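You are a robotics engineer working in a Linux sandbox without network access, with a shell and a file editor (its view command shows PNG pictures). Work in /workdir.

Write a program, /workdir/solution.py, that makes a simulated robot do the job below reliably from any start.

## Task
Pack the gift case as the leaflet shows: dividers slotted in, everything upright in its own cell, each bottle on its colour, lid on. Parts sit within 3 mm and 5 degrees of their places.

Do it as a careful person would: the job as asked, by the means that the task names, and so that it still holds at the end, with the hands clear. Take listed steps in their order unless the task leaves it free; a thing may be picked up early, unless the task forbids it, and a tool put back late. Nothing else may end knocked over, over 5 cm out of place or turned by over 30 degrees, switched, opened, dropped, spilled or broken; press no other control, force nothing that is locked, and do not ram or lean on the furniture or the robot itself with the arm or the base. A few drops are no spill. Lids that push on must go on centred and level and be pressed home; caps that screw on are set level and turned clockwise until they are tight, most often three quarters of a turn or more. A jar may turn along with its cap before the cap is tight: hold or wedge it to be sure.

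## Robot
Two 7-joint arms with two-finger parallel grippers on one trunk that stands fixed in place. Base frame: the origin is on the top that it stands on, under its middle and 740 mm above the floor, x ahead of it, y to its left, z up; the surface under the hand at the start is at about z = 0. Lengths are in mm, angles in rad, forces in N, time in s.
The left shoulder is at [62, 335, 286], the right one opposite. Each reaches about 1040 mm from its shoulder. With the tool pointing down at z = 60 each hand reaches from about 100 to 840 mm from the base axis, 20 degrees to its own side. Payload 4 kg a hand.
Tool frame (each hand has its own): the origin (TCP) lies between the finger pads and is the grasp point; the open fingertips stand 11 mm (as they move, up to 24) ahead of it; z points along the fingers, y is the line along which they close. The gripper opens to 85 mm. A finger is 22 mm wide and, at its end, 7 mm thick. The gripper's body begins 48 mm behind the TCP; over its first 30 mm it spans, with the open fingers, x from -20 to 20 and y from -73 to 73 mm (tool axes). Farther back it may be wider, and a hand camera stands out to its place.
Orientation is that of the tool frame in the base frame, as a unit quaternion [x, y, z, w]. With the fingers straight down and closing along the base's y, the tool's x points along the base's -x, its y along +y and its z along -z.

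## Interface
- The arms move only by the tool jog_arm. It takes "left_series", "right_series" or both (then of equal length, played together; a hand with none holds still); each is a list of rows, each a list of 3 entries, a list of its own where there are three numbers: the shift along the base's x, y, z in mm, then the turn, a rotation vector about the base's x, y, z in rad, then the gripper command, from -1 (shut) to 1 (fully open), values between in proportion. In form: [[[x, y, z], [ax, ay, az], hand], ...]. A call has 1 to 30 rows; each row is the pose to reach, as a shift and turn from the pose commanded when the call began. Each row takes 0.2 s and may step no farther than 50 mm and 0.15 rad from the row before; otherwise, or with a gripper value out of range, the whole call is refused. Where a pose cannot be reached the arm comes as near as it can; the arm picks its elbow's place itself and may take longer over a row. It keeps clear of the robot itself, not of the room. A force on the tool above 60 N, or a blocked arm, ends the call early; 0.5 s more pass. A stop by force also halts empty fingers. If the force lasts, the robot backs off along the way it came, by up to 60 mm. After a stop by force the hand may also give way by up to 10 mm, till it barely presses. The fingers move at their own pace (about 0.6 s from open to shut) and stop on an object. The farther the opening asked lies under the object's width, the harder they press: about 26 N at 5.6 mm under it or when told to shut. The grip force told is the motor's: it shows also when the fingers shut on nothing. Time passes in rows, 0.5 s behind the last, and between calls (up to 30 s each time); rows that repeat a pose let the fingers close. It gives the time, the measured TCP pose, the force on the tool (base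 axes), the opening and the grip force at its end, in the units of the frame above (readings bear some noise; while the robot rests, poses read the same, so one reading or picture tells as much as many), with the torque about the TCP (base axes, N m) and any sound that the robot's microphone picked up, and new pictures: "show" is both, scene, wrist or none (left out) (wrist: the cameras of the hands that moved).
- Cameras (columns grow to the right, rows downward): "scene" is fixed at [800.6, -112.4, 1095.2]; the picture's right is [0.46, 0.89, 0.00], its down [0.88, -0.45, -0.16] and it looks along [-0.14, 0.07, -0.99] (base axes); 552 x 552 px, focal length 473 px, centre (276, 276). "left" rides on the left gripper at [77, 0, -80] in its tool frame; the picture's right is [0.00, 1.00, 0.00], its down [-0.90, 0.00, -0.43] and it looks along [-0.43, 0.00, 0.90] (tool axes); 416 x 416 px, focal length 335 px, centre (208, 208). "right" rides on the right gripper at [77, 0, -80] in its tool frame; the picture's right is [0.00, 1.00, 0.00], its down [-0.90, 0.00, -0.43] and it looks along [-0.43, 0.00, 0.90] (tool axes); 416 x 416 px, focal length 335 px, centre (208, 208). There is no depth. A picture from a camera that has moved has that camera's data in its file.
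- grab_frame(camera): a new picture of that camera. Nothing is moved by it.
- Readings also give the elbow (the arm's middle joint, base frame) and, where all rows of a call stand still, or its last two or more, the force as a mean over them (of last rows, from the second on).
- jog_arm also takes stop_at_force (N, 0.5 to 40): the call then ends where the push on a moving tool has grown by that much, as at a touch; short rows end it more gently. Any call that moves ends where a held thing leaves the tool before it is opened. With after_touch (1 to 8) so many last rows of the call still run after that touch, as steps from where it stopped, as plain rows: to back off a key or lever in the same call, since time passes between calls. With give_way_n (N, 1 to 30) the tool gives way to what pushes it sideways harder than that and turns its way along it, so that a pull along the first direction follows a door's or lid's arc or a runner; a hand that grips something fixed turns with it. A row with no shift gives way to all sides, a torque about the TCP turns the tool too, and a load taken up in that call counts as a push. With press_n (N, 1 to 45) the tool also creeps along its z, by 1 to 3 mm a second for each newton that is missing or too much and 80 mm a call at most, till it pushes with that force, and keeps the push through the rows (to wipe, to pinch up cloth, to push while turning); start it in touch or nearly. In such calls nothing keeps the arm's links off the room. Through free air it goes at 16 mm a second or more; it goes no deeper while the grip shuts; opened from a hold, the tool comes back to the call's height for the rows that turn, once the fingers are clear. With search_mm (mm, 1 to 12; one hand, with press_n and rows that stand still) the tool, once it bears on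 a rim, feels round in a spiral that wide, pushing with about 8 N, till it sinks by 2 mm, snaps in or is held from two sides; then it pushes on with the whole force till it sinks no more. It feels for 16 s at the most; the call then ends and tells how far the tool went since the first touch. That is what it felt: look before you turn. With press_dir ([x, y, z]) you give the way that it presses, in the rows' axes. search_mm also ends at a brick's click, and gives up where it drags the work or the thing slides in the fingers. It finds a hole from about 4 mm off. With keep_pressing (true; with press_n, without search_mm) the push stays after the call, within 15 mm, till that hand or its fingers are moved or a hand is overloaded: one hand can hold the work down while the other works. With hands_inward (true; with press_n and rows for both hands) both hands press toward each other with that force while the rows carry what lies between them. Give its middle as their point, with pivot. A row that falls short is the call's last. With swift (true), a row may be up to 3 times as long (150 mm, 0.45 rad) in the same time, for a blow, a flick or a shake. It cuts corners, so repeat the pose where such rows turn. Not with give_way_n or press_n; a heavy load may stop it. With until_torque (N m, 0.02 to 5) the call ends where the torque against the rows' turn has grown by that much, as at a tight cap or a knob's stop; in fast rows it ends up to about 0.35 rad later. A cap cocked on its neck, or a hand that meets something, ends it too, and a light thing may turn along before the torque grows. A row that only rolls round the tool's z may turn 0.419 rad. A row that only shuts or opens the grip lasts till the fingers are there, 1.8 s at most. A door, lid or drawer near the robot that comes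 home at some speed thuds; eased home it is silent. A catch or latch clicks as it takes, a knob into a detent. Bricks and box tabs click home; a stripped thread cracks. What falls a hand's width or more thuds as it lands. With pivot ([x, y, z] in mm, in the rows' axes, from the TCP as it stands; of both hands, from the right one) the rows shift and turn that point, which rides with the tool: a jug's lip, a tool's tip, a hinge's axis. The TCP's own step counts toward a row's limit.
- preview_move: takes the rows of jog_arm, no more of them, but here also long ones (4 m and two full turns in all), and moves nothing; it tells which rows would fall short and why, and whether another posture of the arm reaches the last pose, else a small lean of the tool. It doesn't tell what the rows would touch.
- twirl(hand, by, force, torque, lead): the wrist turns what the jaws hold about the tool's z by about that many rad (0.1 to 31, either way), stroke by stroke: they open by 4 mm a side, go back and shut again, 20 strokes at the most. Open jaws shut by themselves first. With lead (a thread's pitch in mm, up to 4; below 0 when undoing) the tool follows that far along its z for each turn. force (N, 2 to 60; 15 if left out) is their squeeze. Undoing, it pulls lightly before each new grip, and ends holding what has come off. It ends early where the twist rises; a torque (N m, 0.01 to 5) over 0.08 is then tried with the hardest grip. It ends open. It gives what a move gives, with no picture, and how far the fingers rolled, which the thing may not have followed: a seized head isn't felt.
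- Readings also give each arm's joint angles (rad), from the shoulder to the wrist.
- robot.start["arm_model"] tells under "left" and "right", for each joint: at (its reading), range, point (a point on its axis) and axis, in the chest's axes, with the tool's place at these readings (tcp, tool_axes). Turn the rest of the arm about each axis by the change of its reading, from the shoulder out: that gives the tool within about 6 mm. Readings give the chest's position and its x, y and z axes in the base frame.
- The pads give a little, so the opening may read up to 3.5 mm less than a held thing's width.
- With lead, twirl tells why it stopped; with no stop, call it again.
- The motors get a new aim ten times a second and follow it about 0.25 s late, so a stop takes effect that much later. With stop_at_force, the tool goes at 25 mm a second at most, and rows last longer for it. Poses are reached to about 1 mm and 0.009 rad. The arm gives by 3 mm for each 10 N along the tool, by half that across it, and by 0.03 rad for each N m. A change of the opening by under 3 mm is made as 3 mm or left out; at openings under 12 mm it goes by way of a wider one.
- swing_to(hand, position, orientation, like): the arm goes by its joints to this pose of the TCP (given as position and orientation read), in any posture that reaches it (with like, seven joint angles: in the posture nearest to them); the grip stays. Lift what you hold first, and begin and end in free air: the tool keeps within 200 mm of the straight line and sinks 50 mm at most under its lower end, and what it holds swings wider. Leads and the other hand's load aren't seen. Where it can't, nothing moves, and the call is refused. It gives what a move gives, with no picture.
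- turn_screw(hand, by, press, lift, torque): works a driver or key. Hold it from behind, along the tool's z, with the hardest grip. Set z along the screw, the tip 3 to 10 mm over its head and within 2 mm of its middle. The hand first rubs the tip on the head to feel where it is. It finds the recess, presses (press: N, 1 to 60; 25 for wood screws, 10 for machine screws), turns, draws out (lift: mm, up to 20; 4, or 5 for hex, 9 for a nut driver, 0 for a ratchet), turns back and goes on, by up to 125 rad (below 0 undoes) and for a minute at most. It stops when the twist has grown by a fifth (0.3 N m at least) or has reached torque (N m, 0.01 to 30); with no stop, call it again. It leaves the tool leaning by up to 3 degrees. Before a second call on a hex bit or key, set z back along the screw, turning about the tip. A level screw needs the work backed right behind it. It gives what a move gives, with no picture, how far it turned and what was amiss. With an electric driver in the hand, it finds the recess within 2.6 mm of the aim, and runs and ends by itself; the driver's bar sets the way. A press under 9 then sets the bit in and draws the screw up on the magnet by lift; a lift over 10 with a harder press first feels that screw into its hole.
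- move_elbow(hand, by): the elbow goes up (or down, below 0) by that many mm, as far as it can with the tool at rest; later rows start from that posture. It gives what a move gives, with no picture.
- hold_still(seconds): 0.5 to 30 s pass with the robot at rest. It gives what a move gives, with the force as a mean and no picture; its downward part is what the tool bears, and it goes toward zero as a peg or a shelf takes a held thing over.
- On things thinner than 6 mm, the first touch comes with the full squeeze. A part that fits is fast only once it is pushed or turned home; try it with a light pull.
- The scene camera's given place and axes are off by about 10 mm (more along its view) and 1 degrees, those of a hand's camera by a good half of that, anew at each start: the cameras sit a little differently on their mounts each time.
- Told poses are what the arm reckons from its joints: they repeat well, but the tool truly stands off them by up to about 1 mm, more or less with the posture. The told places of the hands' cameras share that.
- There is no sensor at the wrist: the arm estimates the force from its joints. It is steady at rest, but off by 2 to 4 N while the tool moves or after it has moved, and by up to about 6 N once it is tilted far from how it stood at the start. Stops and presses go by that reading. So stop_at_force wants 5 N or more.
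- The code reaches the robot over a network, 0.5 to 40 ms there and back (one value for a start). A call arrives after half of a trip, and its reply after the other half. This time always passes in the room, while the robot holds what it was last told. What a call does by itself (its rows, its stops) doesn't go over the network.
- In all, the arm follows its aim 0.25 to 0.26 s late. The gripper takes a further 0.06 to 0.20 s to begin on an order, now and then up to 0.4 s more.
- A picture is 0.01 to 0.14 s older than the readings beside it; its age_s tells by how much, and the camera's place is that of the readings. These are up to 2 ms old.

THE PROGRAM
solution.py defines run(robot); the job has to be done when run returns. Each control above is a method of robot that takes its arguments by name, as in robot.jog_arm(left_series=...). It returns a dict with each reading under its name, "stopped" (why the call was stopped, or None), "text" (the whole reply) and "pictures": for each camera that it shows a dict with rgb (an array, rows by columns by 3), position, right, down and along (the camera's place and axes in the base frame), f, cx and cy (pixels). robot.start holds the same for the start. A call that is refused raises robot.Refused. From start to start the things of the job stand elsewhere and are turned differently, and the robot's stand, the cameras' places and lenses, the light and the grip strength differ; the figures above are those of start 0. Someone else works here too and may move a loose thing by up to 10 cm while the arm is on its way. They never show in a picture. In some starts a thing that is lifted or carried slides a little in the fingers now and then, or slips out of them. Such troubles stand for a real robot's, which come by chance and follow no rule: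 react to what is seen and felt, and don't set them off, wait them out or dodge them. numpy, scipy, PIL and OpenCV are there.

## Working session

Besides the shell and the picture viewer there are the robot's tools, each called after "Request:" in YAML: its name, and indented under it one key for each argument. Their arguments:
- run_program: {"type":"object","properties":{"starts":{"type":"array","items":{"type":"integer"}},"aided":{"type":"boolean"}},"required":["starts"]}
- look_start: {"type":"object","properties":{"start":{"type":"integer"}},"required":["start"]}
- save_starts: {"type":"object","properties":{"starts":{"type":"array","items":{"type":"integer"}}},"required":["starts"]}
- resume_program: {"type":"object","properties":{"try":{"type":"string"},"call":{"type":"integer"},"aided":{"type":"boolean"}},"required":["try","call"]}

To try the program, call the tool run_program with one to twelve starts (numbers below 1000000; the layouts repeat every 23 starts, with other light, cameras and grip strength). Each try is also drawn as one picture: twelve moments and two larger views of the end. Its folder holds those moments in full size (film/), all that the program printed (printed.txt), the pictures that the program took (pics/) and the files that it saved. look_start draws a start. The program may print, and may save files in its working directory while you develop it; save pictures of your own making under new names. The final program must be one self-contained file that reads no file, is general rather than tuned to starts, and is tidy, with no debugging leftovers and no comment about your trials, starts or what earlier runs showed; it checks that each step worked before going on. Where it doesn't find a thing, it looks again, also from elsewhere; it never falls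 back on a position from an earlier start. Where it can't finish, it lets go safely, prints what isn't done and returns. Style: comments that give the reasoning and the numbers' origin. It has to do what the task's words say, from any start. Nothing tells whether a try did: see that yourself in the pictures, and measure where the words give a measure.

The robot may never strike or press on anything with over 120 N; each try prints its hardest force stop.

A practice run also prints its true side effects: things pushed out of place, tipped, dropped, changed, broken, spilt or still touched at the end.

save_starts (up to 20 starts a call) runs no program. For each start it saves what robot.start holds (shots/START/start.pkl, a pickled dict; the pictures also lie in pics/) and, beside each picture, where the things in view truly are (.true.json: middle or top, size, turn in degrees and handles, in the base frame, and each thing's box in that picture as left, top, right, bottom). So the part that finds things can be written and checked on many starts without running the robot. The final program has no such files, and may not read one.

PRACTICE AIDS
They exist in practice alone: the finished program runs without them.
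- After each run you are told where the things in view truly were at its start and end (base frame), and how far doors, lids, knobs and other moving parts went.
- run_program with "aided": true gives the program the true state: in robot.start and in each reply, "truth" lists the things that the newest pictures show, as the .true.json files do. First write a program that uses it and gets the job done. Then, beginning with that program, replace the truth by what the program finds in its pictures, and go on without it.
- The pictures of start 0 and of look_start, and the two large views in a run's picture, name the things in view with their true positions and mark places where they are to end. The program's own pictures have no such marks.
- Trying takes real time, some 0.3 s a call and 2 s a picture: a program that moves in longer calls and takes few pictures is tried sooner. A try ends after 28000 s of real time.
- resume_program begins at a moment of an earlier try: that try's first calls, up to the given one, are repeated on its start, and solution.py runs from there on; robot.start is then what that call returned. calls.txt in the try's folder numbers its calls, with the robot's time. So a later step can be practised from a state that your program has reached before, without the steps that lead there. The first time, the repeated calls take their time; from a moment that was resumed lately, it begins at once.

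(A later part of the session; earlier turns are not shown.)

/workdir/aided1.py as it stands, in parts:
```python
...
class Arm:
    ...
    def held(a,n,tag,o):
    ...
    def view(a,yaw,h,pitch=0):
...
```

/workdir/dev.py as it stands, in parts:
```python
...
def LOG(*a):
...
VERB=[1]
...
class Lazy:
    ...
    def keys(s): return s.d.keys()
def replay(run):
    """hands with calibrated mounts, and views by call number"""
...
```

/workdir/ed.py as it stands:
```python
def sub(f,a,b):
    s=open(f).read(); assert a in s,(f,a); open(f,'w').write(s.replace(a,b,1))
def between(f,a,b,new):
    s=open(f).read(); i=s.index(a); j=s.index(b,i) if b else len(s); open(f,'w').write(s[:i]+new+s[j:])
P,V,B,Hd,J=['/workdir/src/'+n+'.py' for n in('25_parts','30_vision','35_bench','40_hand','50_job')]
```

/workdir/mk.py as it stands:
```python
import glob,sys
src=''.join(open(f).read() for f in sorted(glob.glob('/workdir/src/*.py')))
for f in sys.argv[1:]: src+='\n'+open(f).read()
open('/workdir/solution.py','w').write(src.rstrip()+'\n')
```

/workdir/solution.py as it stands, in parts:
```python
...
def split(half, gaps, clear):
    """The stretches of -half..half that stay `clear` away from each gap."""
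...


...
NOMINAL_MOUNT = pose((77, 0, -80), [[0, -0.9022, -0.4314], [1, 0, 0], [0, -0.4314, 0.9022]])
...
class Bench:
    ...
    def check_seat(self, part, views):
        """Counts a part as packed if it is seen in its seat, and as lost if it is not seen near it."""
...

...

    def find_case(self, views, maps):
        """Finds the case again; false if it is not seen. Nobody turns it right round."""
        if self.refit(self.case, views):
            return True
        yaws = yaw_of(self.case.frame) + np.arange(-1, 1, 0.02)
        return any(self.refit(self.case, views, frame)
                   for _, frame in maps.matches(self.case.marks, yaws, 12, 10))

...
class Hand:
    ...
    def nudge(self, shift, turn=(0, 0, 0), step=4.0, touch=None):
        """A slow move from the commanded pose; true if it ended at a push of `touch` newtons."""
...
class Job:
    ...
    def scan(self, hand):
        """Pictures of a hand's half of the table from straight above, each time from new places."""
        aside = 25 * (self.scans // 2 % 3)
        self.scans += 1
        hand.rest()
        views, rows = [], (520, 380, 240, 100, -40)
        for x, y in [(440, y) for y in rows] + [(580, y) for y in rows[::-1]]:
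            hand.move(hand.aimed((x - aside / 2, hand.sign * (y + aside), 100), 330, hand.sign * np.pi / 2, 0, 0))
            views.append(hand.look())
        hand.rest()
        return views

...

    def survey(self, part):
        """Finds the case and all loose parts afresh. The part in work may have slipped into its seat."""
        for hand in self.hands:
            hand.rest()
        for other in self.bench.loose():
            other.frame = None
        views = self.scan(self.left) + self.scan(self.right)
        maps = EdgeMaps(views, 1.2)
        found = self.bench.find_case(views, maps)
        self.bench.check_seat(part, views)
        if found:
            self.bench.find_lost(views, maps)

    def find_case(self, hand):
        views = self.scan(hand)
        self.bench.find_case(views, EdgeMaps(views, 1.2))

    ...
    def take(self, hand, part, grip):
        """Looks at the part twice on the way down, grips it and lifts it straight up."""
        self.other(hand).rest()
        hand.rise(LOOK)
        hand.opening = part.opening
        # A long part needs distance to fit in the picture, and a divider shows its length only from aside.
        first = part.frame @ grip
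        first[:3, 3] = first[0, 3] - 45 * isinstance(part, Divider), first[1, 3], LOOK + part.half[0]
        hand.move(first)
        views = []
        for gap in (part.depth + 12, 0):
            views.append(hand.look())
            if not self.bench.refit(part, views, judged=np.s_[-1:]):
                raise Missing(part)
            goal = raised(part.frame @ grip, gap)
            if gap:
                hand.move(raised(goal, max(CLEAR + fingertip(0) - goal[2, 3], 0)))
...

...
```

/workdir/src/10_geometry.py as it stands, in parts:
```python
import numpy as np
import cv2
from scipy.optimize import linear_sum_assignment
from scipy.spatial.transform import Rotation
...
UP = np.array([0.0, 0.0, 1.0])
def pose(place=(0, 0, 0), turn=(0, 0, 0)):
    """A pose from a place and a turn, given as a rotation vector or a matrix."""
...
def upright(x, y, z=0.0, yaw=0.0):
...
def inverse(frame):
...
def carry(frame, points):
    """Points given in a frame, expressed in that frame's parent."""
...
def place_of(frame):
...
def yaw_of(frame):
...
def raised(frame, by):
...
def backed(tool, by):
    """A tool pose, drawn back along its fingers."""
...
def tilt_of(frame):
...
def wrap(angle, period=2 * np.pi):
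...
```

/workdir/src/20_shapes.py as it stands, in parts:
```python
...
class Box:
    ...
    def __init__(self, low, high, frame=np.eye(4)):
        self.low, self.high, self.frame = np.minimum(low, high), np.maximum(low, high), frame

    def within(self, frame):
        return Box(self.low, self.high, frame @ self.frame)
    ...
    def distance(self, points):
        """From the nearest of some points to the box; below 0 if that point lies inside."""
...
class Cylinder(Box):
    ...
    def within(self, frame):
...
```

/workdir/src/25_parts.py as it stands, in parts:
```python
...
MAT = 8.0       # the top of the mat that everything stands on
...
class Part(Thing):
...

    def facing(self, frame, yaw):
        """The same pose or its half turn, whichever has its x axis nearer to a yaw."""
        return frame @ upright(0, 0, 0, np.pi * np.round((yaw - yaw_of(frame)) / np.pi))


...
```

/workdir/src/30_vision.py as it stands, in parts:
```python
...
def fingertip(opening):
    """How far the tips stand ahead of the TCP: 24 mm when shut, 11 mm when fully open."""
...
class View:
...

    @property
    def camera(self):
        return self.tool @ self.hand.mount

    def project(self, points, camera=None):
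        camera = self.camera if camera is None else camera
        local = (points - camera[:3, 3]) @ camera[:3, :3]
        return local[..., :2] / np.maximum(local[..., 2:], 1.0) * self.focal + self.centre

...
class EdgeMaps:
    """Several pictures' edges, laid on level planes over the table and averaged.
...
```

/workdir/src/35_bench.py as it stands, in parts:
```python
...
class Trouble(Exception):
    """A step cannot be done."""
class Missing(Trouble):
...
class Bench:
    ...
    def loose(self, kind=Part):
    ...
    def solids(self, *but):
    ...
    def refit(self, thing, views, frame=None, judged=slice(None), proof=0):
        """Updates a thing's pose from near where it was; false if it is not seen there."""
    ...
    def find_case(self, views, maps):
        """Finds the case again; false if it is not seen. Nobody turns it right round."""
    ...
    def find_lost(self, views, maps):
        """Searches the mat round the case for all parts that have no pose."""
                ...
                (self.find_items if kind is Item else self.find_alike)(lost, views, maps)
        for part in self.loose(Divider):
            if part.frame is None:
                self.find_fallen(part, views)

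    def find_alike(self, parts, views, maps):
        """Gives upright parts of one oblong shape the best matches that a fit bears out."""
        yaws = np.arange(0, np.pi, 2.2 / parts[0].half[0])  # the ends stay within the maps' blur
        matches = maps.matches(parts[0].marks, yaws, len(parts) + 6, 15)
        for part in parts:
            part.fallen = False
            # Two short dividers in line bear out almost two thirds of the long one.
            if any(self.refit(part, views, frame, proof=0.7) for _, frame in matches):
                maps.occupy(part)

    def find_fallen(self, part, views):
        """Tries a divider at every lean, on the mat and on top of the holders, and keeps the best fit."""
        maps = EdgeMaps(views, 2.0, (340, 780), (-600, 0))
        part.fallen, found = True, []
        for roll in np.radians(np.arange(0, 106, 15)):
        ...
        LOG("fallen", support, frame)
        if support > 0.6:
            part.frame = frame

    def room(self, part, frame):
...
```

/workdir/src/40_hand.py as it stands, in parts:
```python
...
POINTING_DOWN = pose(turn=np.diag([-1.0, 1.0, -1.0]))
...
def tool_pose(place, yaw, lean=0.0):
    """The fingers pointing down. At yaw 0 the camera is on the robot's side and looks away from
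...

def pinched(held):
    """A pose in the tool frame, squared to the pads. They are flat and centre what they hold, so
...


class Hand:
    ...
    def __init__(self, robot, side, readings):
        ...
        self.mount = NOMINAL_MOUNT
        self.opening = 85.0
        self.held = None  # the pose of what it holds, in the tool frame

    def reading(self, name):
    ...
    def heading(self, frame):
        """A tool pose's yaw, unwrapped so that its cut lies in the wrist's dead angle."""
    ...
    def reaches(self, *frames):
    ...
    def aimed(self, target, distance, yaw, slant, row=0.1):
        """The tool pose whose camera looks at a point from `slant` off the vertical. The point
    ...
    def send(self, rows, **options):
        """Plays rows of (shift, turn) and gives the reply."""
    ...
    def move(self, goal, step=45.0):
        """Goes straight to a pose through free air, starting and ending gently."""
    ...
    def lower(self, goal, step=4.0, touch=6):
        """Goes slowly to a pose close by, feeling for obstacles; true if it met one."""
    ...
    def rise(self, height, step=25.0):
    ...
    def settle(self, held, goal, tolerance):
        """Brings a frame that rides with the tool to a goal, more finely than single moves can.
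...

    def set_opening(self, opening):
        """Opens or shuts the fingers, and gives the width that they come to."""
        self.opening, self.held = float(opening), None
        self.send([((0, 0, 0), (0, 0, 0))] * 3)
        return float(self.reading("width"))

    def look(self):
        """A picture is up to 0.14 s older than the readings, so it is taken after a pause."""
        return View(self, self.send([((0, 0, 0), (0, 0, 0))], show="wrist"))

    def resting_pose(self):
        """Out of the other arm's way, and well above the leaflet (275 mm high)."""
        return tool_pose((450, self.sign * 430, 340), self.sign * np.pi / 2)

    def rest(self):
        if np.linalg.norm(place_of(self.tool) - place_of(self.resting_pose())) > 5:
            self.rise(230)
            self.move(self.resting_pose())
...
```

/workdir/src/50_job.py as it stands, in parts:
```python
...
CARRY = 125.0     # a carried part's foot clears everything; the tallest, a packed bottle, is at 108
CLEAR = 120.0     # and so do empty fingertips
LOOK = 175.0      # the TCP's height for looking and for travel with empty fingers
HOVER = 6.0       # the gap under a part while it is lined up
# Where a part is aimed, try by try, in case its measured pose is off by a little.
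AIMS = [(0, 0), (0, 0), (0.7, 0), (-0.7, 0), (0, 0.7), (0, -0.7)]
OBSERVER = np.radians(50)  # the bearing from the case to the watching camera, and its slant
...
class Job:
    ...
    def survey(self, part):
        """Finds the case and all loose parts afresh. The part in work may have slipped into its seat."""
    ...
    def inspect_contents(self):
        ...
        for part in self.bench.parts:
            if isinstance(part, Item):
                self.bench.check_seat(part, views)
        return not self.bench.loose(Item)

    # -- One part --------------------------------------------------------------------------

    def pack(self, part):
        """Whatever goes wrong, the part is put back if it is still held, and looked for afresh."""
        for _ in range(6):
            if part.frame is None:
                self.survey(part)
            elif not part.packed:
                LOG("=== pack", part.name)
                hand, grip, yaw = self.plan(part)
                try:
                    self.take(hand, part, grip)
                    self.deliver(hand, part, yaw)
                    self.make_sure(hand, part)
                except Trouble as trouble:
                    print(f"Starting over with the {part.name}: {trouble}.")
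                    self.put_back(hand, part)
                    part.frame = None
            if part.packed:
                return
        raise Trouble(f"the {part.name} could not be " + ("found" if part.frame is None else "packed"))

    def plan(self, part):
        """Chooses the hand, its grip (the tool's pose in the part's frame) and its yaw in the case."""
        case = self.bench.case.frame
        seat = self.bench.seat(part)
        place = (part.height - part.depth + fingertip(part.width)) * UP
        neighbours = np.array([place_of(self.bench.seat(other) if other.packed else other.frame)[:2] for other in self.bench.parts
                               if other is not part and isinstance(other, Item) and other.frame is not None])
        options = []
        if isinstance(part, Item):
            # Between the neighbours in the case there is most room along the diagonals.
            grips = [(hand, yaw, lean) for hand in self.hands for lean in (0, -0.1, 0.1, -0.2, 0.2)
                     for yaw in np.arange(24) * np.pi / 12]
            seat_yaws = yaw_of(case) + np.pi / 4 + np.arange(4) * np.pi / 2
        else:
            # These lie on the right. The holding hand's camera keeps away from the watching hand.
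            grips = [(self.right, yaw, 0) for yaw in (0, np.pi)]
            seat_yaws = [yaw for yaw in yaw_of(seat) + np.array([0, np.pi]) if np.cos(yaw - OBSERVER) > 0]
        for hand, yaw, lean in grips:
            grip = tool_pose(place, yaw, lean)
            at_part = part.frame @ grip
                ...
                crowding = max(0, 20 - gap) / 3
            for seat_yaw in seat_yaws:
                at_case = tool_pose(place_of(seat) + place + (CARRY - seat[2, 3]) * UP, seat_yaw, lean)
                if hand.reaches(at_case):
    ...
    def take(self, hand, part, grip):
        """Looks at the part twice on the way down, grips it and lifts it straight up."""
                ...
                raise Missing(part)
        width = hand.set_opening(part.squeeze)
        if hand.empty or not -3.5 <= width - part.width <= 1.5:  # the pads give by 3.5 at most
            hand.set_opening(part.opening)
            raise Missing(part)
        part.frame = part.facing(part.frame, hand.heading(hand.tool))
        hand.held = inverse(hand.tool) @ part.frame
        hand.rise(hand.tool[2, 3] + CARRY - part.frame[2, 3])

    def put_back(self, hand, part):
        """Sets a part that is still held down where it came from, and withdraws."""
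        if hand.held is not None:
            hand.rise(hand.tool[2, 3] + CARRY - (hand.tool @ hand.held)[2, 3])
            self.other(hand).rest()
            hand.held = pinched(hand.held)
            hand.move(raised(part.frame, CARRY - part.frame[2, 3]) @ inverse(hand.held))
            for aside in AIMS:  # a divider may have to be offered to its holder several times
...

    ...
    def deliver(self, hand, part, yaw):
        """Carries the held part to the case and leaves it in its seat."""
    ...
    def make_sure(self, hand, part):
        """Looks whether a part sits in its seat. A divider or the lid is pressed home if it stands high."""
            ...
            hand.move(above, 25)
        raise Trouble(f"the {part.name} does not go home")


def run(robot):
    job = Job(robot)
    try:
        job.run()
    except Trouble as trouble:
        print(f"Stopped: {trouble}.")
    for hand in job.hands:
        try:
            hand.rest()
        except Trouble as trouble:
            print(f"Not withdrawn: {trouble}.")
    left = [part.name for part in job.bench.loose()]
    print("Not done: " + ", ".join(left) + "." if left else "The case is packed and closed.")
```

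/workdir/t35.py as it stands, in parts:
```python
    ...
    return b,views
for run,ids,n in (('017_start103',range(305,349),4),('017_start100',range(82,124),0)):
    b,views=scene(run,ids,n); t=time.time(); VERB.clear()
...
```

```bash
cd /workdir; python - <<'E'
from ed import *
sub(B,'''        for part in self.loose(Divider):
            if part.frame is None:
                self.find_fallen(part, views)
''','''        for part in self.loose(Divider):
            if part.frame is not None and not part.fallen:
                self.note_holder(part)
            elif self.holders:
                self.find_fallen(part, views)

    def note_holder(self, part):
        for block in (block.within(part.frame) for block in part.holder):
            if all(known.distance(block.middle[None]) > 0 for known in self.holders):
                self.holders.append(block)

    @property
    def rack(self):
        """The middle of the dividers' holders."""
        return np.mean([block.middle for block in self.holders], 0)
''')
sub(B,'''        maps = EdgeMaps(views, 2.0, (340, 780), (-600, 0))
''','''        maps = EdgeMaps(views, 2.0, self.rack[0] + (-160, 140), self.rack[1] + (-220, 220))
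        views = [view for view in views if view.hand.side == "right"]
''')
sub(B,"self.rack[0] + (-160, 140), self.rack[1] + (-220, 220)","(x - 160, x + 140), (y - 220, y + 220)")
sub(B,"        maps = EdgeMaps(views, 2.0, (x","        x, y, _ = self.rack\n        maps = EdgeMaps(views, 2.0, (x")
S='/workdir/src/20_shapes.py'
sub(S,'''        self.low, self.high, self.frame = np.minimum(low, high), np.maximum(low, high), frame
''','''        self.low, self.high, self.frame = np.minimum(low, high), np.maximum(low, high), frame
        self.middle = carry(frame, (self.low + self.high) / 2)
''')
sub(Hd,'''def pinched(held):''','''def gripper(width, opening):
    """Points all over the room that a hand takes up while it shuts on a width, in the tool frame:
    fingers 22 wide and 7 to 12.5 thick, knuckles, body and camera."""
    back, across, along = np.meshgrid(np.arange(0, 140, 4), np.linspace(0, 1, 6), np.linspace(-1, 1, 7))
    inner = np.interp(back, (68, 72), (width / 2, 0))
    outer = np.interp(back, (0, 6, 38, 45, 58, 94, 120), [*opening / 2 + np.array([7, 12.5, 12.5, 31, 31]), 68, 45])
    half = np.c_[(along * np.interp(back, (38, 45, 94, 120), (11, 14, 20, 45))).ravel(),
                 (inner + across * (outer - inner)).ravel(), fingertip(width) - back.ravel()]
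    camera = np.mgrid[55:101:5, -25:26:5, -105:-59:15].reshape(3, -1).T
    return np.vstack([half, half * (1, -1, 1), camera])


def pinched(held):''')
sub(Hd,'''    def set_opening(self, opening):
        """Opens or shuts the fingers, and gives the width that they come to."""
        self.opening, self.held = float(opening), None
        self.send([((0, 0, 0), (0, 0, 0))] * 3)
        return float(self.reading("width"))
''','''    def set_opening(self, opening):
        self.opening, self.held = float(opening), None
        self.send([((0, 0, 0), (0, 0, 0))] * 3)

    def grasp(self, part, width):
        """Shuts the fingers on a part. The width that they come to shows whether it is there."""
        opening = self.opening
        self.set_opening(part.squeeze)
        if self.empty or not -3.5 <= self.reading("width") - width <= 1.5:  # the pads give by 3.5 at most
            self.set_opening(opening)
            raise Missing(part)
        self.held, self.wide = inverse(self.tool) @ part.frame, opening

    def release(self):
        if self.opening < self.wide:
            self.set_opening(self.wide)
''')
sub(Hd,"        self.opening = 85.0\n","        self.opening = 85.0\n        self.wide = 0.0   # the opening that it had before it last gripped\n")

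between(J,"    def pack(self, part):","    def plan(self, part):",'''    def pack(self, part):
        """Whatever goes wrong, what is still held is set down, and the part is looked for afresh."""
        for _ in range(7):
            if part.frame is None:
                self.survey(part)
            if part.frame is not None and not part.packed:
                LOG("=== pack", part.name)
                try:
                    self.attempt(part)
                except Trouble as trouble:
                    print(f"Starting over with the {part.name}: {trouble}.")
                    for hand in self.hands:
                        self.put_down(hand, part)
                    part.frame = None
            if part.packed:
                return
        raise Trouble(f"the {part.name} could not be packed")

    def attempt(self, part):
        if part.fallen:
            if not self.retrieve(part):
                return self.make_room(part)
            hand, yaw = self.right, self.seat_yaws(part)[0]
        else:
            hand, grip, yaw = self.plan(part)
            self.take(hand, part, grip)
        self.deliver(hand, part, yaw)
        self.make_sure(hand, part)

    def seat_yaws(self, part):
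        """The yaws with which a hand may bring a part. Between an item's neighbours there is most room
        along the diagonals. Otherwise the holding hand's camera keeps away from the watching hand."""
        if isinstance(part, Item):
            return yaw_of(self.bench.case.frame) + np.pi / 4 + np.arange(4) * np.pi / 2
        return [yaw for yaw in yaw_of(self.bench.seat(part)) + np.array([0, np.pi]) if np.cos(yaw - OBSERVER) > 0]

''')
between(J,'''        if isinstance(part, Item):
            # Between the neighbours''',"        for hand, yaw, lean in grips:",'''        if isinstance(part, Item):
            grips = [(hand, yaw, lean) for hand in self.hands for lean in (0, -0.1, 0.1, -0.2, 0.2)
                     for yaw in np.arange(24) * np.pi / 12]
        else:  # dividers and lid stand on the right
            grips = [(self.right, yaw, 0) for yaw in (0, np.pi)]
''')
sub(J,"for seat_yaw in seat_yaws:","for seat_yaw in self.seat_yaws(part):")
sub(J,"        place = (part.height - part.depth + fingertip(part.width)) * UP\n","")
sub(J,"grip = tool_pose(place, yaw, lean)","grip = tool_pose(part.grip, yaw, lean)")
sub(J,"place_of(seat) + place + ","place_of(seat) + part.grip + ")
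sub(P,'''    def facing(self, frame, yaw):
        """The same pose''','''    @property
    def grip(self):
        """Where the TCP is when it is held from above."""
        return (self.height - self.depth + fingertip(self.width)) * UP

    def facing(self, frame, yaw):
        """The same pose''')
between(J,"        width = hand.set_opening(part.squeeze)","            hand.rise(hand.tool[2, 3] + CARRY - (hand",'''        part.frame = part.facing(part.frame, hand.heading(hand.tool))
        hand.grasp(part, part.width)
        hand.rise(hand.tool[2, 3] + CARRY - part.frame[2, 3])

    def put_down(self, hand, part):
        """Sets a part down where it came from, if the hand still holds it, and withdraws. A divider
        that had fallen is held above the holders, and is laid on them."""
        if hand.held is not None and part.fallen:
            hand.lower(raised(hand.tool, MAT - hand.tool[2, 3]))
        elif hand.held is not None:
''')
sub(J,'''        hand.set_opening(part.opening)
        hand.rise(LOOK)

    def seat(''','''        hand.release()
        hand.rise(LOOK)

    def seat(''')
sub(J,'''                        hand.set_opening(part.opening)
                        return
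''','''                        return hand.release()
''')
sub(J,'''        raise Trouble(f"the {part.name} does not go home")
''','''        raise Trouble(f"the {part.name} does not go home")

    # -- A divider that has slipped and fallen over ----------------------------------------

    def grips_on_fallen(self, part):
        """Yields (cost, grip, width) for every way in which the right hand can get at the divider:
        by its faces from the top or the foot, or by its long edges from either face."""
        hand, obstacles = self.right, self.bench.solids(part) + self.bench.holders
        obstacles = [solid for solid in obstacles if solid.distance(place_of(part.frame)[None]) < 250]
        half = part.height / 2
        # Each way: a roll about the divider's length, the width, and the tips' height above its middle.
        ways = [(roll, part.width, half - depth) for roll in (0, np.pi) for depth in (part.depth, 11)]
        ways += [(side * np.pi / 2 + skew, part.height, part.width / 2 - half * abs(skew) - depth)
                 for side in SIDES for skew in (0, -0.13, 0.13, -0.26, 0.26) for depth in (2, 5, 9)]
        for roll, width, tips in ways:
            points = gripper(width, width + SPARE)
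            # The end across from the camera stays free for the other hand.
            for yaw, along in product((0, np.pi), np.arange(46 - part.half[0], part.half[0] - 9, 4.5)):
                grip = (pose(half * UP, (roll, 0, 0)) @ upright(0, 0, 0, yaw)
                        @ tool_pose((-along, 0, tips + fingertip(width)), 0))
                tool = part.frame @ grip
                tilt, above = np.pi - tilt_of(tool), backed(tool, STANDOFF)
                if tilt > 1.0 or carry(tool, points)[:, 2].min() < MAT or not hand.reaches(
                        tool, above, raised(above, CARRY)):
                    continue
                path = np.vstack([carry(frame, points) for frame in (tool, above, raised(above, 25))])
                room = min(solid.distance(path) for solid in obstacles)
                if room > 1.5:
                    skew = abs(wrap(roll, np.pi / 2))
                    yield tips / 4 - min(room, 6) + 3 * tilt + 6 * skew + abs(along) / 15 - 12 * (roll == 0), grip, width

    def retrieve(self, part):
        """Leaves the divider in the right hand, held as if from its holder; false if there is no way at it."""
        hand, views = self.right, []
        self.left.rest()
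        for ready in (False, True):
            _, grip, width = min(self.grips_on_fallen(part), key=lambda option: option[0], default=(0, None, 0))
            if grip is None:
                return False
            LOG("grip", _, width, place_of(grip), np.degrees(np.pi - tilt_of(part.frame @ grip)))
            hand.rise(LOOK)
            hand.opening = width + SPARE
            goal = part.frame @ grip
            if not ready:  # it may have settled since the survey
                hand.move(hand.aimed(carry(part.frame, part.height / 2 * UP), 200 + part.half[0], hand.heading(goal), 0.3))
                if not self.bench.refit(part, [hand.look()], proof=0.65):
                    raise Missing(part)
        above = backed(goal, STANDOFF)
        hand.move(raised(above, max(CLEAR + fingertip(0) - above[2, 3], 0)))
        hand.lower(above)
        hand.settle(np.eye(4), above, 0.7)
        hand.lower(goal, step=2.0)
        hand.grasp(part, width)
        hand.rise(hand.tool[2, 3] + CARRY - MAT)
        self.turn_up(part)
        return True

    def turn_up(self, part):
        """The left hand takes the divider by its free end and turns its top to the right hand, which
        takes it anew. They meet above the holders, each leaning 45 degrees to its own side."""
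        left, right = self.hands
        middle, length = pose(part.height / 2 * UP), part.half[0]
        meeting = tool_pose(self.bench.rack + (-40, 40, 140 + 0.75 * length), np.pi / 2, -np.pi / 4)
        # The pose in which the divider is taken anew, with its x axis toward the left hand.
        turned = meeting @ POINTING_DOWN @ inverse(middle)
        if right.held[0, 0] > 0:
            right.held = right.held @ upright(0, 0, 0, np.pi)
        meeting[:3, 3] -= meeting[:3, :3] @ place_of(right.held @ middle)
        right.move(meeting, 25)
        part.frame = right.tool @ right.held
        ends = [pose((length - 20 + fingertip(part.width), 0, part.height / 2), (0, np.pi / 2, 0)) @ tool_pose((0, 0, 0), yaw)
                for yaw in (0, np.pi)]
        grip = min(ends, key=lambda end: sum(abs(left.heading(frame @ end) - np.pi * 0.8) for frame in (part.frame, turned)))
        self.pass_on(part, right, left, grip)
        left.move(turned @ inverse(left.held), 15)
        part.frame = left.tool @ left.held
        self.pass_on(part, left, right, tool_pose(part.grip, 0))
        left.rest()
        part.fallen, part.frame = False, upright(*self.bench.rack[:2], MAT, right.heading(right.tool))

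    @staticmethod
    def pass_on(part, giver, taker, grip):
        """One hand takes a divider by its faces from the other, which draws back."""
        goal = part.frame @ grip
        taker.opening = 24
        taker.move(backed(goal, 35), 25)
        if taker.lower(goal):
            raise Missing(part)
        taker.grasp(part, part.width)
        giver.release()
        giver.move(backed(giver.tool, 60), 15)

    def make_room(self, part):
        """A short divider waits till its fellows are packed. If there are none, the lid is in the way:
        it is set down crosswise on the bare strip of table to the right of the mat."""
        fellows = [other for other in self.bench.loose(type(part)) if other.frame is not None and not other.fallen]
        if fellows:
            other = fellows[-1]
            part.frame, part.fallen, other.frame = other.frame, False, None
            return
        lid, part.frame = self.bench.lid, None
        aside = upright(self.bench.rack[0] - 70, self.bench.rack[1] - 212, 0, np.pi)
        if lid.frame is None or np.linalg.norm(place_of(lid.frame) - place_of(aside)) < 50:
            raise Trouble(f"there is no way at the {part.name}")
        try:
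            self.take(self.right, lid, self.plan(lid)[1])
            lid.frame = aside
        finally:
            self.put_down(self.right, lid)
''')
sub(J,"# Where a part is aimed","SPARE = 10.0      # by how much the fingers open wider than a fallen divider\nSTANDOFF = 25.0   # from how far they approach it along their own axis\n# Where a part is aimed")
sub('/workdir/src/10_geometry.py',"import numpy as np\nimport cv2\n","from itertools import product\n\nimport cv2\nimport numpy as np\n")
sub(B,'''        for other in self.loose''','''        for other in self.loose''') if False else None
E
cat > t36.py <<'E'
from dev import *
class RB:
    start={}
def scene(run,ids,packed,X,Y):
    R,Vw,C=replay(run); views=[Vw[i] for i in ids if i in Vw.keys()]
    j=Job(RB); b=j.bench; b.case.frame=upright(C[0],C[1],MAT,C[3])
    for p,(dx,dy) in zip(b.parts,((0,0),(100,65),(100,-65),(50,65),(50,-65))):
        p.frame=upright(X+dx,Y+dy,MAT,np.pi/2); b.note_holder(p); p.frame=None
    for p in b.parts[:packed]: p.packed=True
    return j,b,views
out=[]
for run,ids,n,X,Y in (('017_start103',range(305,349),4,510,-220),('017_start100',range(82,124),0,560,-270)):
    j,b,views=scene(run,ids,n,X,Y); t=time.time(); VERB.clear()
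    maps=EdgeMaps(views,1.2); b.find_case(views,maps); b.find_lost(views,maps); print(time.time()-t,len(b.holders),b.rack)
    p=b.parts[n]; print(p.name,p.fallen,carry(p.frame,28*UP),np.degrees(tilt_of(p.frame)))
    for k in range(2):
        t=time.time(); G=sorted(j.grips_on_fallen(p),key=lambda g:g[0]); print(len(G),time.time()-t)
        for c,g,w in G[:4]: print(round(c,2),w,place_of(g),place_of(p.frame@g),np.degrees(np.pi-tilt_of(p.frame@g)),j.right.heading(p.frame@g))
        b.lid.frame=None
E
python t36.py
```

```text
61.969372034072876 10 [ 570. -220.   15.]
short divider 4 True [ 531.83 -284.36   24.12] 89.41675991907832
15 2.4035894870758057
-1.89 56.0 [ 0.   17.86 28.  ] [ 532.01 -284.51   41.98] 0.7677126591985972 -1.5663768128053697
-1.89 56.0 [ 0.   17.86 28.  ] [ 532.01 -284.51   41.98] 0.7677126591985972 -4.707969466395163
-1.67 56.0 [ 0.   14.1  26.16] [ 533.82 -284.47   38.2 ] 8.047110334898852 -1.5658094879108853
-1.67 56.0 [ 0.   14.1  26.16] [ 533.82 -284.47   38.2 ] 8.047110334898852 -4.707402141500678
15 2.0888140201568604
-1.89 56.0 [ 0.   17.86 28.  ] [ 532.01 -284.51   41.98] 0.7677126591985972 -1.5663768128053697
-1.89 56.0 [ 0.   17.86 28.  ] [ 532.01 -284.51   41.98] 0.7677126591985972 -4.707969466395163
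-1.67 56.0 [ 0.   14.1  26.16] [ 533.82 -284.47   38.2 ] 8.047110334898852 -1.5658094879108853
-1.67 56.0 [ 0.   14.1  26.16] [ 533.82 -284.47   38.2 ] 8.047110334898852 -4.707402141500678
119.28781390190125 10 [ 620. -270.   15.]
long divider True [ 552.97 -269.69   47.91] 14.634016442883024
0 3.4391930103302
156 3.2028021812438965
-14.23 3 [ 0.    0.   63.98] [ 543.93 -268.76   82.73] 14.634016442883011 -1.5575208936012914
-14.23 3 [ 0.    0.   63.98] [ 543.93 -268.76   82.73] 14.634016442883011 -4.699113547191084
-13.93 3 [ 4.5   0.   63.98] [ 543.97 -273.26   82.86] 14.634016442883011 -1.5575208936012914
-13.93 3 [-4.5   0.   63.98] [ 543.88 -264.26   82.59] 14.634016442883011 -1.5575208936012914
```

```bash
cd /workdir; python - <<'E'
from ed import *
between(B,"        for part in self.loose(Divider):\n            if part.frame is not None and not part.fallen","    def note_holder",'''        for part in self.loose(Divider):
            if part.frame is not None:
                self.note_holder(part)

''')
sub(B,"            part.fallen = False\n            # Two","            # Two")
sub(B,'''        if support > 0.6:
            part.frame = frame
''','''        part.frame, part.fallen = (frame, True) if support > 0.6 else (None, False)
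''')
between(J,"    def survey(self, part):","    def find_case(",'''    def survey(self, part):
        """Looks for a part all over the table, and checks the case and the other parts meanwhile."""
        bench = self.bench
        views = self.scan(self.left) + self.scan(self.right)
        maps = EdgeMaps(views, 1.2)
        if not bench.find_case(views, maps):
            return
        bench.check_seat(part, views)  # it may have slipped into its seat
        for other in bench.loose():
            if other.frame is not None and not bench.refit(other, views, proof=0.7):
                other.frame = None
        bench.find_lost(views, maps)
        if part.frame is None and isinstance(part, Divider) and bench.holders:
            bench.find_fallen(part, views)

''')
sub(J,"        hand.rest()\n        views, rows","        self.other(hand).rest()\n        hand.rest()\n        views, rows") if False else None
sub(J,"        bench = self.bench\n        views = self.scan(self.left)","        bench = self.bench\n        self.right.rest()\n        views = self.scan(self.left)")
sub(J,'''                    for hand in self.hands:
                        self.put_down(hand, part)
                    part.frame = None
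''','''                    for hand in sorted(self.hands, key=lambda hand: hand.held is not None):
                        self.put_down(hand, part)
                    part.frame = None
''')
sub(J,'''        hand.release()
        hand.rise(LOOK)

    def seat(''','''        hand.release()
        hand.nudge(-30 * hand.tool[:3, 2], step=10)
        hand.rise(LOOK)

    def seat(''')
sub(Hd,"self.opening, self.held = float(opening), None\n","self.opening, self.held, self.wide = float(opening), None, None\n")
sub(Hd,"        if self.opening < self.wide:\n","        if self.wide:\n")
sub(Hd,"        self.wide = 0.0   # the opening that it had before it last gripped\n","        self.wide = None  # while it grips: the opening that it came with\n")
sub(J,"for depth in (2, 5, 9)]","for depth in (2.5, 4.5, 9)]")
sub(J,"[:, 2].min() < MAT or","[:, 2].min() < MAT - 2.5 or")
between(J,"        hand, views = self.right, []\n        self.left.rest()","        above = backed(goal, STANDOFF)",'''        hand = self.right
        options = list(self.grips_on_fallen(part))
        if not options:
            return False
        _, grip, width = min(options, key=lambda option: option[0])
        LOG("grip", _, len(options), width, place_of(grip), np.degrees(np.pi - tilt_of(part.frame @ grip)))
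        goal, hand.opening = part.frame @ grip, width + SPARE
''')
sub(J,'''        hand.rise(hand.tool[2, 3] + CARRY - MAT)
        self.turn_up(part)
        return True
''','''        if hand.held[0, 0] > 0:  # its x axis is to point away from the camera, as after any grip
            hand.held = hand.held @ upright(0, 0, 0, np.pi)
        hand.rise(hand.tool[2, 3] + CARRY - MAT)
        if np.linalg.norm(place_of(grip) - part.grip) > 5:
            self.turn_up(part)
        part.fallen, part.frame = False, upright(*self.bench.rack[:2], MAT, -np.pi / 2)
        return True
''')
sub(J,'''        if right.held[0, 0] > 0:
            right.held = right.held @ upright(0, 0, 0, np.pi)
''','')
sub(J,'''        part.fallen, part.frame = False, upright(*self.bench.rack[:2], MAT, right.heading(right.tool))
''','')
sub(J,"        hand.move(raised(above, max(CLEAR + fingertip(0) - above[2, 3], 0)))\n        hand.lower(above)","        hand.move(raised(above, max(LOOK - above[2, 3], 0)))\n        hand.lower(above)")
E
cat > st.py <<'E'
"""st.py RUN NPACKED X Y [extra code] -> e_state.py: restores the program's state for a resume"""
import sys,re,numpy as np
run,n,X,Y=sys.argv[1],int(sys.argv[2]),float(sys.argv[3]),float(sys.argv[4])
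M={}
for l in open(f'runs/{run}/log.txt'):
    if l.startswith('calibrate'):
        g=[np.array(a.split(),float) for a in re.findall(r'\[([^\]]*)\]',l)]; M[l.split()[1]]=(g[1].tolist(),(g[2]/1e3).tolist()); C=g[0].tolist()
open('e_state.py','w').write(f'''
def restore(robot):
    j=Job(robot); b=j.bench
    for h in j.hands:
        m={M}[h.side]; h.mount=NOMINAL_MOUNT@pose(*m); h.opening=float(h.reading('width'))
    C={C}; b.case.frame=upright(C[0],C[1],MAT,np.pi/2 if abs(C[3]-np.pi/2)<.01 else C[3])
    for p,(dx,dy) in zip(b.parts,((0,0),(100,65),(100,-65),(50,65),(50,-65))):
        p.frame=upright({X}+dx,{Y}+dy,MAT,np.pi/2); b.note_holder(p); p.frame=None
    for p in b.parts[:{n}]: p.packed=True
    return j,b
''')
E
cat > e6.py <<'E'

def run(robot):
    j,b=restore(robot)
    p=b.parts[4]; p.fallen=True
    p.frame=pose((559.81,-284.17,23.64),Rotation.from_matrix([[.01,.01,-1],[-1,-.01,-.01],[-.01,1,.01]]).as_matrix())
    b.lid.frame=upright(400,-220,8,np.pi/2)
    po=Job.pass_on
    def pass_on(part,g,t,grip):
        po(part,g,t,grip); robot.grab_frame(camera='scene'); g.look(); t.look()
    j.pass_on=pass_on
    j.pack(p)
E
python st.py 017_start103 4 510 -220; python mk.py e_state.py e6.py devwrap.py; python -c "import ast;ast.parse(open('solution.py').read())"
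```

```text
(no output)
```

Request:
resume_program:
  try: "017_start103"
  call: 349

```text
start 103: the program crashed; ended at 711 s after 19 calls; force stops 0; side effects: none; picture: runs/020_start103/film.png
truly, at the start (base frame, mm): long divider middle [510.0, -220.0, 36.0], turned 90.0 degrees; short divider middle [610.0, -285.0, 36.0], turned 90.0 degrees; short divider middle [610.0, -155.0, 36.0], turned 90.0 degrees; short divider middle [560.0, -285.0, 36.0], turned 90.0 degrees; short divider middle [560.0, -155.0, 36.0], turned 90.0 degrees; cherry gift bottle middle [495.0, 320.0, 55.0], turned 100.0 degrees; ginger gift bottle middle [638.0, 167.0, 55.0], turned 120.0 degrees; lemon gift bottle middle [378.0, 369.0, 55.0], turned -158.0 degrees; mint gift bottle middle [541.0, 480.0, 55.0], turned -56.0 degrees; vanilla gift bottle middle [628.0, 390.0, 55.0], turned 37.0 degrees; cinnamon gift bottle middle [349.0, 276.0, 55.0], turned 107.0 degrees; elderberry gift bottle middle [608.0, 18.0, 55.0], turned 145.0 degrees; lavender gift bottle middle [373.0, 135.0, 55.0], turned 22.0 degrees; recipe tube middle [427.0, 470.0, 53.0], turned 154.0 degrees; bar measure middle [554.0, 392.0, 51.0], turned -176.0 degrees; gift case lid middle [400.0, -220.0, 56.0], turned 90.0 degrees
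truly, at the end (base frame, mm): long divider middle [475.0, 70.0, 42.0], turned 90.0 degrees; short divider middle [475.0, 47.0, 42.0], turned -180.0 degrees; short divider middle [475.0, 2.0, 42.0], turned -180.0 degrees; short divider middle [560.0, -285.0, 36.0], turned 90.0 degrees; short divider middle [475.0, 92.0, 42.0], turned 180.0 degrees; cherry gift bottle middle [495.0, 320.0, 55.0], turned 100.0 degrees; ginger gift bottle middle [638.0, 167.0, 55.0], turned 120.0 degrees; lemon gift bottle middle [378.0, 369.0, 55.0], turned -158.0 degrees; mint gift bottle middle [541.0, 480.0, 55.0], turned -56.0 degrees; vanilla gift bottle middle [628.0, 390.0, 55.0], turned 37.0 degrees; cinnamon gift bottle middle [349.0, 276.0, 55.0], turned 107.0 degrees; elderberry gift bottle middle [608.0, 18.0, 55.0], turned 145.0 degrees; lavender gift bottle middle [373.0, 135.0, 55.0], turned 22.0 degrees; recipe tube middle [427.0, 470.0, 53.0], turned 154.0 degrees; bar measure middle [554.0, 392.0, 51.0], turned -176.0 degrees; gift case lid middle [500.0, -432.0, 48.0], turned 180.0 degrees
Traceback (most recent call last):
  File "solution.py", line 933, in call
    reply = getattr(self.robot, control)(**arguments)
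  File "solution.py", line 1519, in g
    try: o=f(**kw)
           ~^^^^^^
Refused: 1.0070588235294116 is not a number from -1 to 1

The above exception was the direct cause of the following exception:

Traceback (most recent call last):
  File "solution.py", line 1529, in run
    try: _run(_Rec(robot))
         ~~~~^^^^^^^^^^^^^
  File "solution.py", line 1505, in run
    j.pack(p)
    ~~~~~~^^^
  File "solution.py", line 1166, in pack
    self.survey(part)
    ~~~~~~~~~~~^^^^^^
  File "solution.py", line 1132, in survey
    views = self.scan(self.left) + self.scan(self.right)
            ~~~~~~~~~^^^^^^^^^^^
  File "solution.py", line 1103, in scan
    hand.move(hand.aimed((x - aside / 2, hand.sign * (y + aside), 100), 330, hand.sign * np.pi / 2, 0, 0))
    ~~~~~~~~~^^^^^^^^^^^^^^^^^^^^^^^^^^^^^^^^^^^^^^^^^^^^^^^^^^^^^^^^^^^^^^^^^^^^^^^^^^^^^^^^^^^^^^^^^^^^^
  File "solution.py", line 965, in move
    reply = self.send([(place_of(f) - place_of(start), turn_between(start, f)) for f in part])
  File "solution.py", line 943, in send
    reply = self.call("jog_arm", **{self.side + "_series": series}, **options)
  File "solution.py", line 935, in call
    raise Trouble(f"the {self.side} arm refused a move: {refusal}") from refusal
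<run_path>.Trouble: the left arm refused a move: 1.0070588235294116 is not a number from -1 to 1
```

```bash
cd /workdir && ls && wc -l src/* && cat mk.py st.py devwrap.py e6.py ed.py
```

```text
aided0.py
aided1.py
ba0.py
cal.pkl
cal2.pkl
cal3.pkl
cap.py
col.pkl
dev.py
devwrap.py
e1.py
e2.py
e3.py
e4.py
e5.py
e6.py
e_state.py
ed.py
geo.py
ld.py
mk.py
montage.py
mot.py
pics
runs
sh.py
shots
show.py
sm.py
solution.py
src
st.py
start0
t1.py
t10.py
t11.py
t12.py
t13.py
t14.py
t15.py
t16.py
t17.py
t18.py
t19.py
t2.py
t20.py
t21.py
t22.py
t23.py
t24.py
t25.py
t26.py
t3.py
t30.py
t31.py
t32.py
t33.py
t34.py
t35.py
t36.py
t4.py
t5.py
t6.py
t7.py
t8.py
t9.py
v
xs.py
   69 src/10_geometry.py
  101 src/20_shapes.py
  208 src/25_parts.py
  216 src/30_vision.py
  254 src/35_bench.py
  198 src/40_hand.py
  436 src/50_job.py
 1482 total
import glob,sys
src=''.join(open(f).read() for f in sorted(glob.glob('/workdir/src/*.py')))
for f in sys.argv[1:]: src+='\n'+open(f).read()
open('/workdir/solution.py','w').write(src.rstrip()+'\n')
"""st.py RUN NPACKED X Y [extra code] -> e_state.py: restores the program's state for a resume"""
import sys,re,numpy as np
run,n,X,Y=sys.argv[1],int(sys.argv[2]),float(sys.argv[3]),float(sys.argv[4])
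M={}
for l in open(f'runs/{run}/log.txt'):
    if l.startswith('calibrate'):
        g=[np.array(a.split(),float) for a in re.findall(r'\[([^\]]*)\]',l)]; M[l.split()[1]]=(g[1].tolist(),(g[2]/1e3).tolist()); C=g[0].tolist()
open('e_state.py','w').write(f'''
def restore(robot):
    j=Job(robot); b=j.bench
    for h in j.hands:
        m={M}[h.side]; h.mount=NOMINAL_MOUNT@pose(*m); h.opening=float(h.reading('width'))
    C={C}; b.case.frame=upright(C[0],C[1],MAT,np.pi/2 if abs(C[3]-np.pi/2)<.01 else C[3])
    for p,(dx,dy) in zip(b.parts,((0,0),(100,65),(100,-65),(50,65),(50,-65))):
        p.frame=upright({X}+dx,{Y}+dy,MAT,np.pi/2); b.note_holder(p); p.frame=None
    for p in b.parts[:{n}]: p.packed=True
    return j,b
''')

# ---------------- development wrapper ----------------
import pickle as _pk, time as _tm, traceback as _tb
np.set_printoptions(precision=2,suppress=True,linewidth=220)
_LOGF=open('log.txt','w'); _REC=[]
def LOG(*a): print(*a,file=_LOGF,flush=True)
class _Rec:
    def __init__(s,r): s._r=r; s.start=r.start; s.Refused=r.Refused; s.n=0; _REC.append(('start',{},dict(r.start)))
    def __getattr__(s,name):
        f=getattr(s._r,name)
        def g(**kw):
            s.n+=1
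            try: o=f(**kw)
            except Exception as e: LOG('#%d'%s.n,name,'REFUSED',e); _REC.append((name,kw,None)); raise
            _REC.append((name,kw,{k:v for k,v in o.items() if k!='text'}))
            side=kw.get('hand') or ('left' if 'left_series' in kw else 'right')
            extra=[k+':'+str(o[k])[:60] for k in o if 'reach' in k or 'sound' in k or 'short' in k or 'heard' in k]
            if side+'_position' in o: LOG('  #%d'%s.n,name[:3],side[0],o['t'],len(kw.get(side+'_series',[])),o[side+'_position'],'F',o[side+'_force'],'w',o[side+'_width'],{k:v for k,v in kw.items() if k in('stop_at_force','show','press_n')} or '',(o['stopped'] or '')[:90],*extra)
            return o
        return g
_run=run
def run(robot):
    try: _run(_Rec(robot))
    except Exception: LOG(_tb.format_exc()); raise
    finally: _pk.dump(_REC,open('rec.pkl','wb'))

def run(robot):
    j,b=restore(robot)
    p=b.parts[4]; p.fallen=True
    p.frame=pose((559.81,-284.17,23.64),Rotation.from_matrix([[.01,.01,-1],[-1,-.01,-.01],[-.01,1,.01]]).as_matrix())
    b.lid.frame=upright(400,-220,8,np.pi/2)
    po=Job.pass_on
    def pass_on(part,g,t,grip):
        po(part,g,t,grip); robot.grab_frame(camera='scene'); g.look(); t.look()
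    j.pass_on=pass_on
    j.pack(p)
def sub(f,a,b):
    s=open(f).read(); assert a in s,(f,a); open(f,'w').write(s.replace(a,b,1))
def between(f,a,b,new):
    s=open(f).read(); i=s.index(a); j=s.index(b,i) if b else len(s); open(f,'w').write(s[:i]+new+s[j:])
P,V,B,Hd,J=['/workdir/src/'+n+'.py' for n in('25_parts','30_vision','35_bench','40_hand','50_job')]
```

```bash
cd /workdir && cat src/00* src/10* 
```

```text
from itertools import product

import cv2
import numpy as np
from scipy.optimize import linear_sum_assignment
from scipy.spatial.transform import Rotation

# ------------------------------------------------------------------------------------------
# Poses: 4 x 4 matrices, in mm and rad
# ------------------------------------------------------------------------------------------

UP = np.array([0.0, 0.0, 1.0])


def pose(place=(0, 0, 0), turn=(0, 0, 0)):
    """A pose from a place and a turn, given as a rotation vector or a matrix."""
    turn = np.array(turn, float)
    result = np.eye(4)
    result[:3, :3] = turn if turn.ndim == 2 else cv2.Rodrigues(turn)[0]
    result[:3, 3] = place
    return result


def upright(x, y, z=0.0, yaw=0.0):
    return pose((x, y, z), (0, 0, yaw))


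def inverse(frame):
    return pose(-frame[:3, 3] @ frame[:3, :3], frame[:3, :3].T)


def carry(frame, points):
    """Points given in a frame, expressed in that frame's parent."""
    return np.asarray(points, float) @ frame[:3, :3].T + frame[:3, 3]


def place_of(frame):
    return frame[:3, 3].copy()


def yaw_of(frame):
    return np.arctan2(frame[1, 0], frame[0, 0])


def turn_between(start, end):
    """The rotation vector, in base axes, that turns one frame's axes into the other's."""
    return Rotation.from_matrix(end[:3, :3] @ start[:3, :3].T).as_rotvec()


def raised(frame, by):
    return pose(by * UP) @ frame


def backed(tool, by):
    """A tool pose, drawn back along its fingers."""
    return tool @ pose(-by * UP)


def tilt_of(frame):
    return np.arccos(np.clip(frame[2, 2], -1, 1))


def wrap(angle, period=2 * np.pi):
    return (angle + period / 2) % period - period / 2


def unit(vectors):
    return vectors / (np.linalg.norm(vectors, axis=-1, keepdims=True) + 1e-12)
cat: 'src/00*': No such file or directory
```

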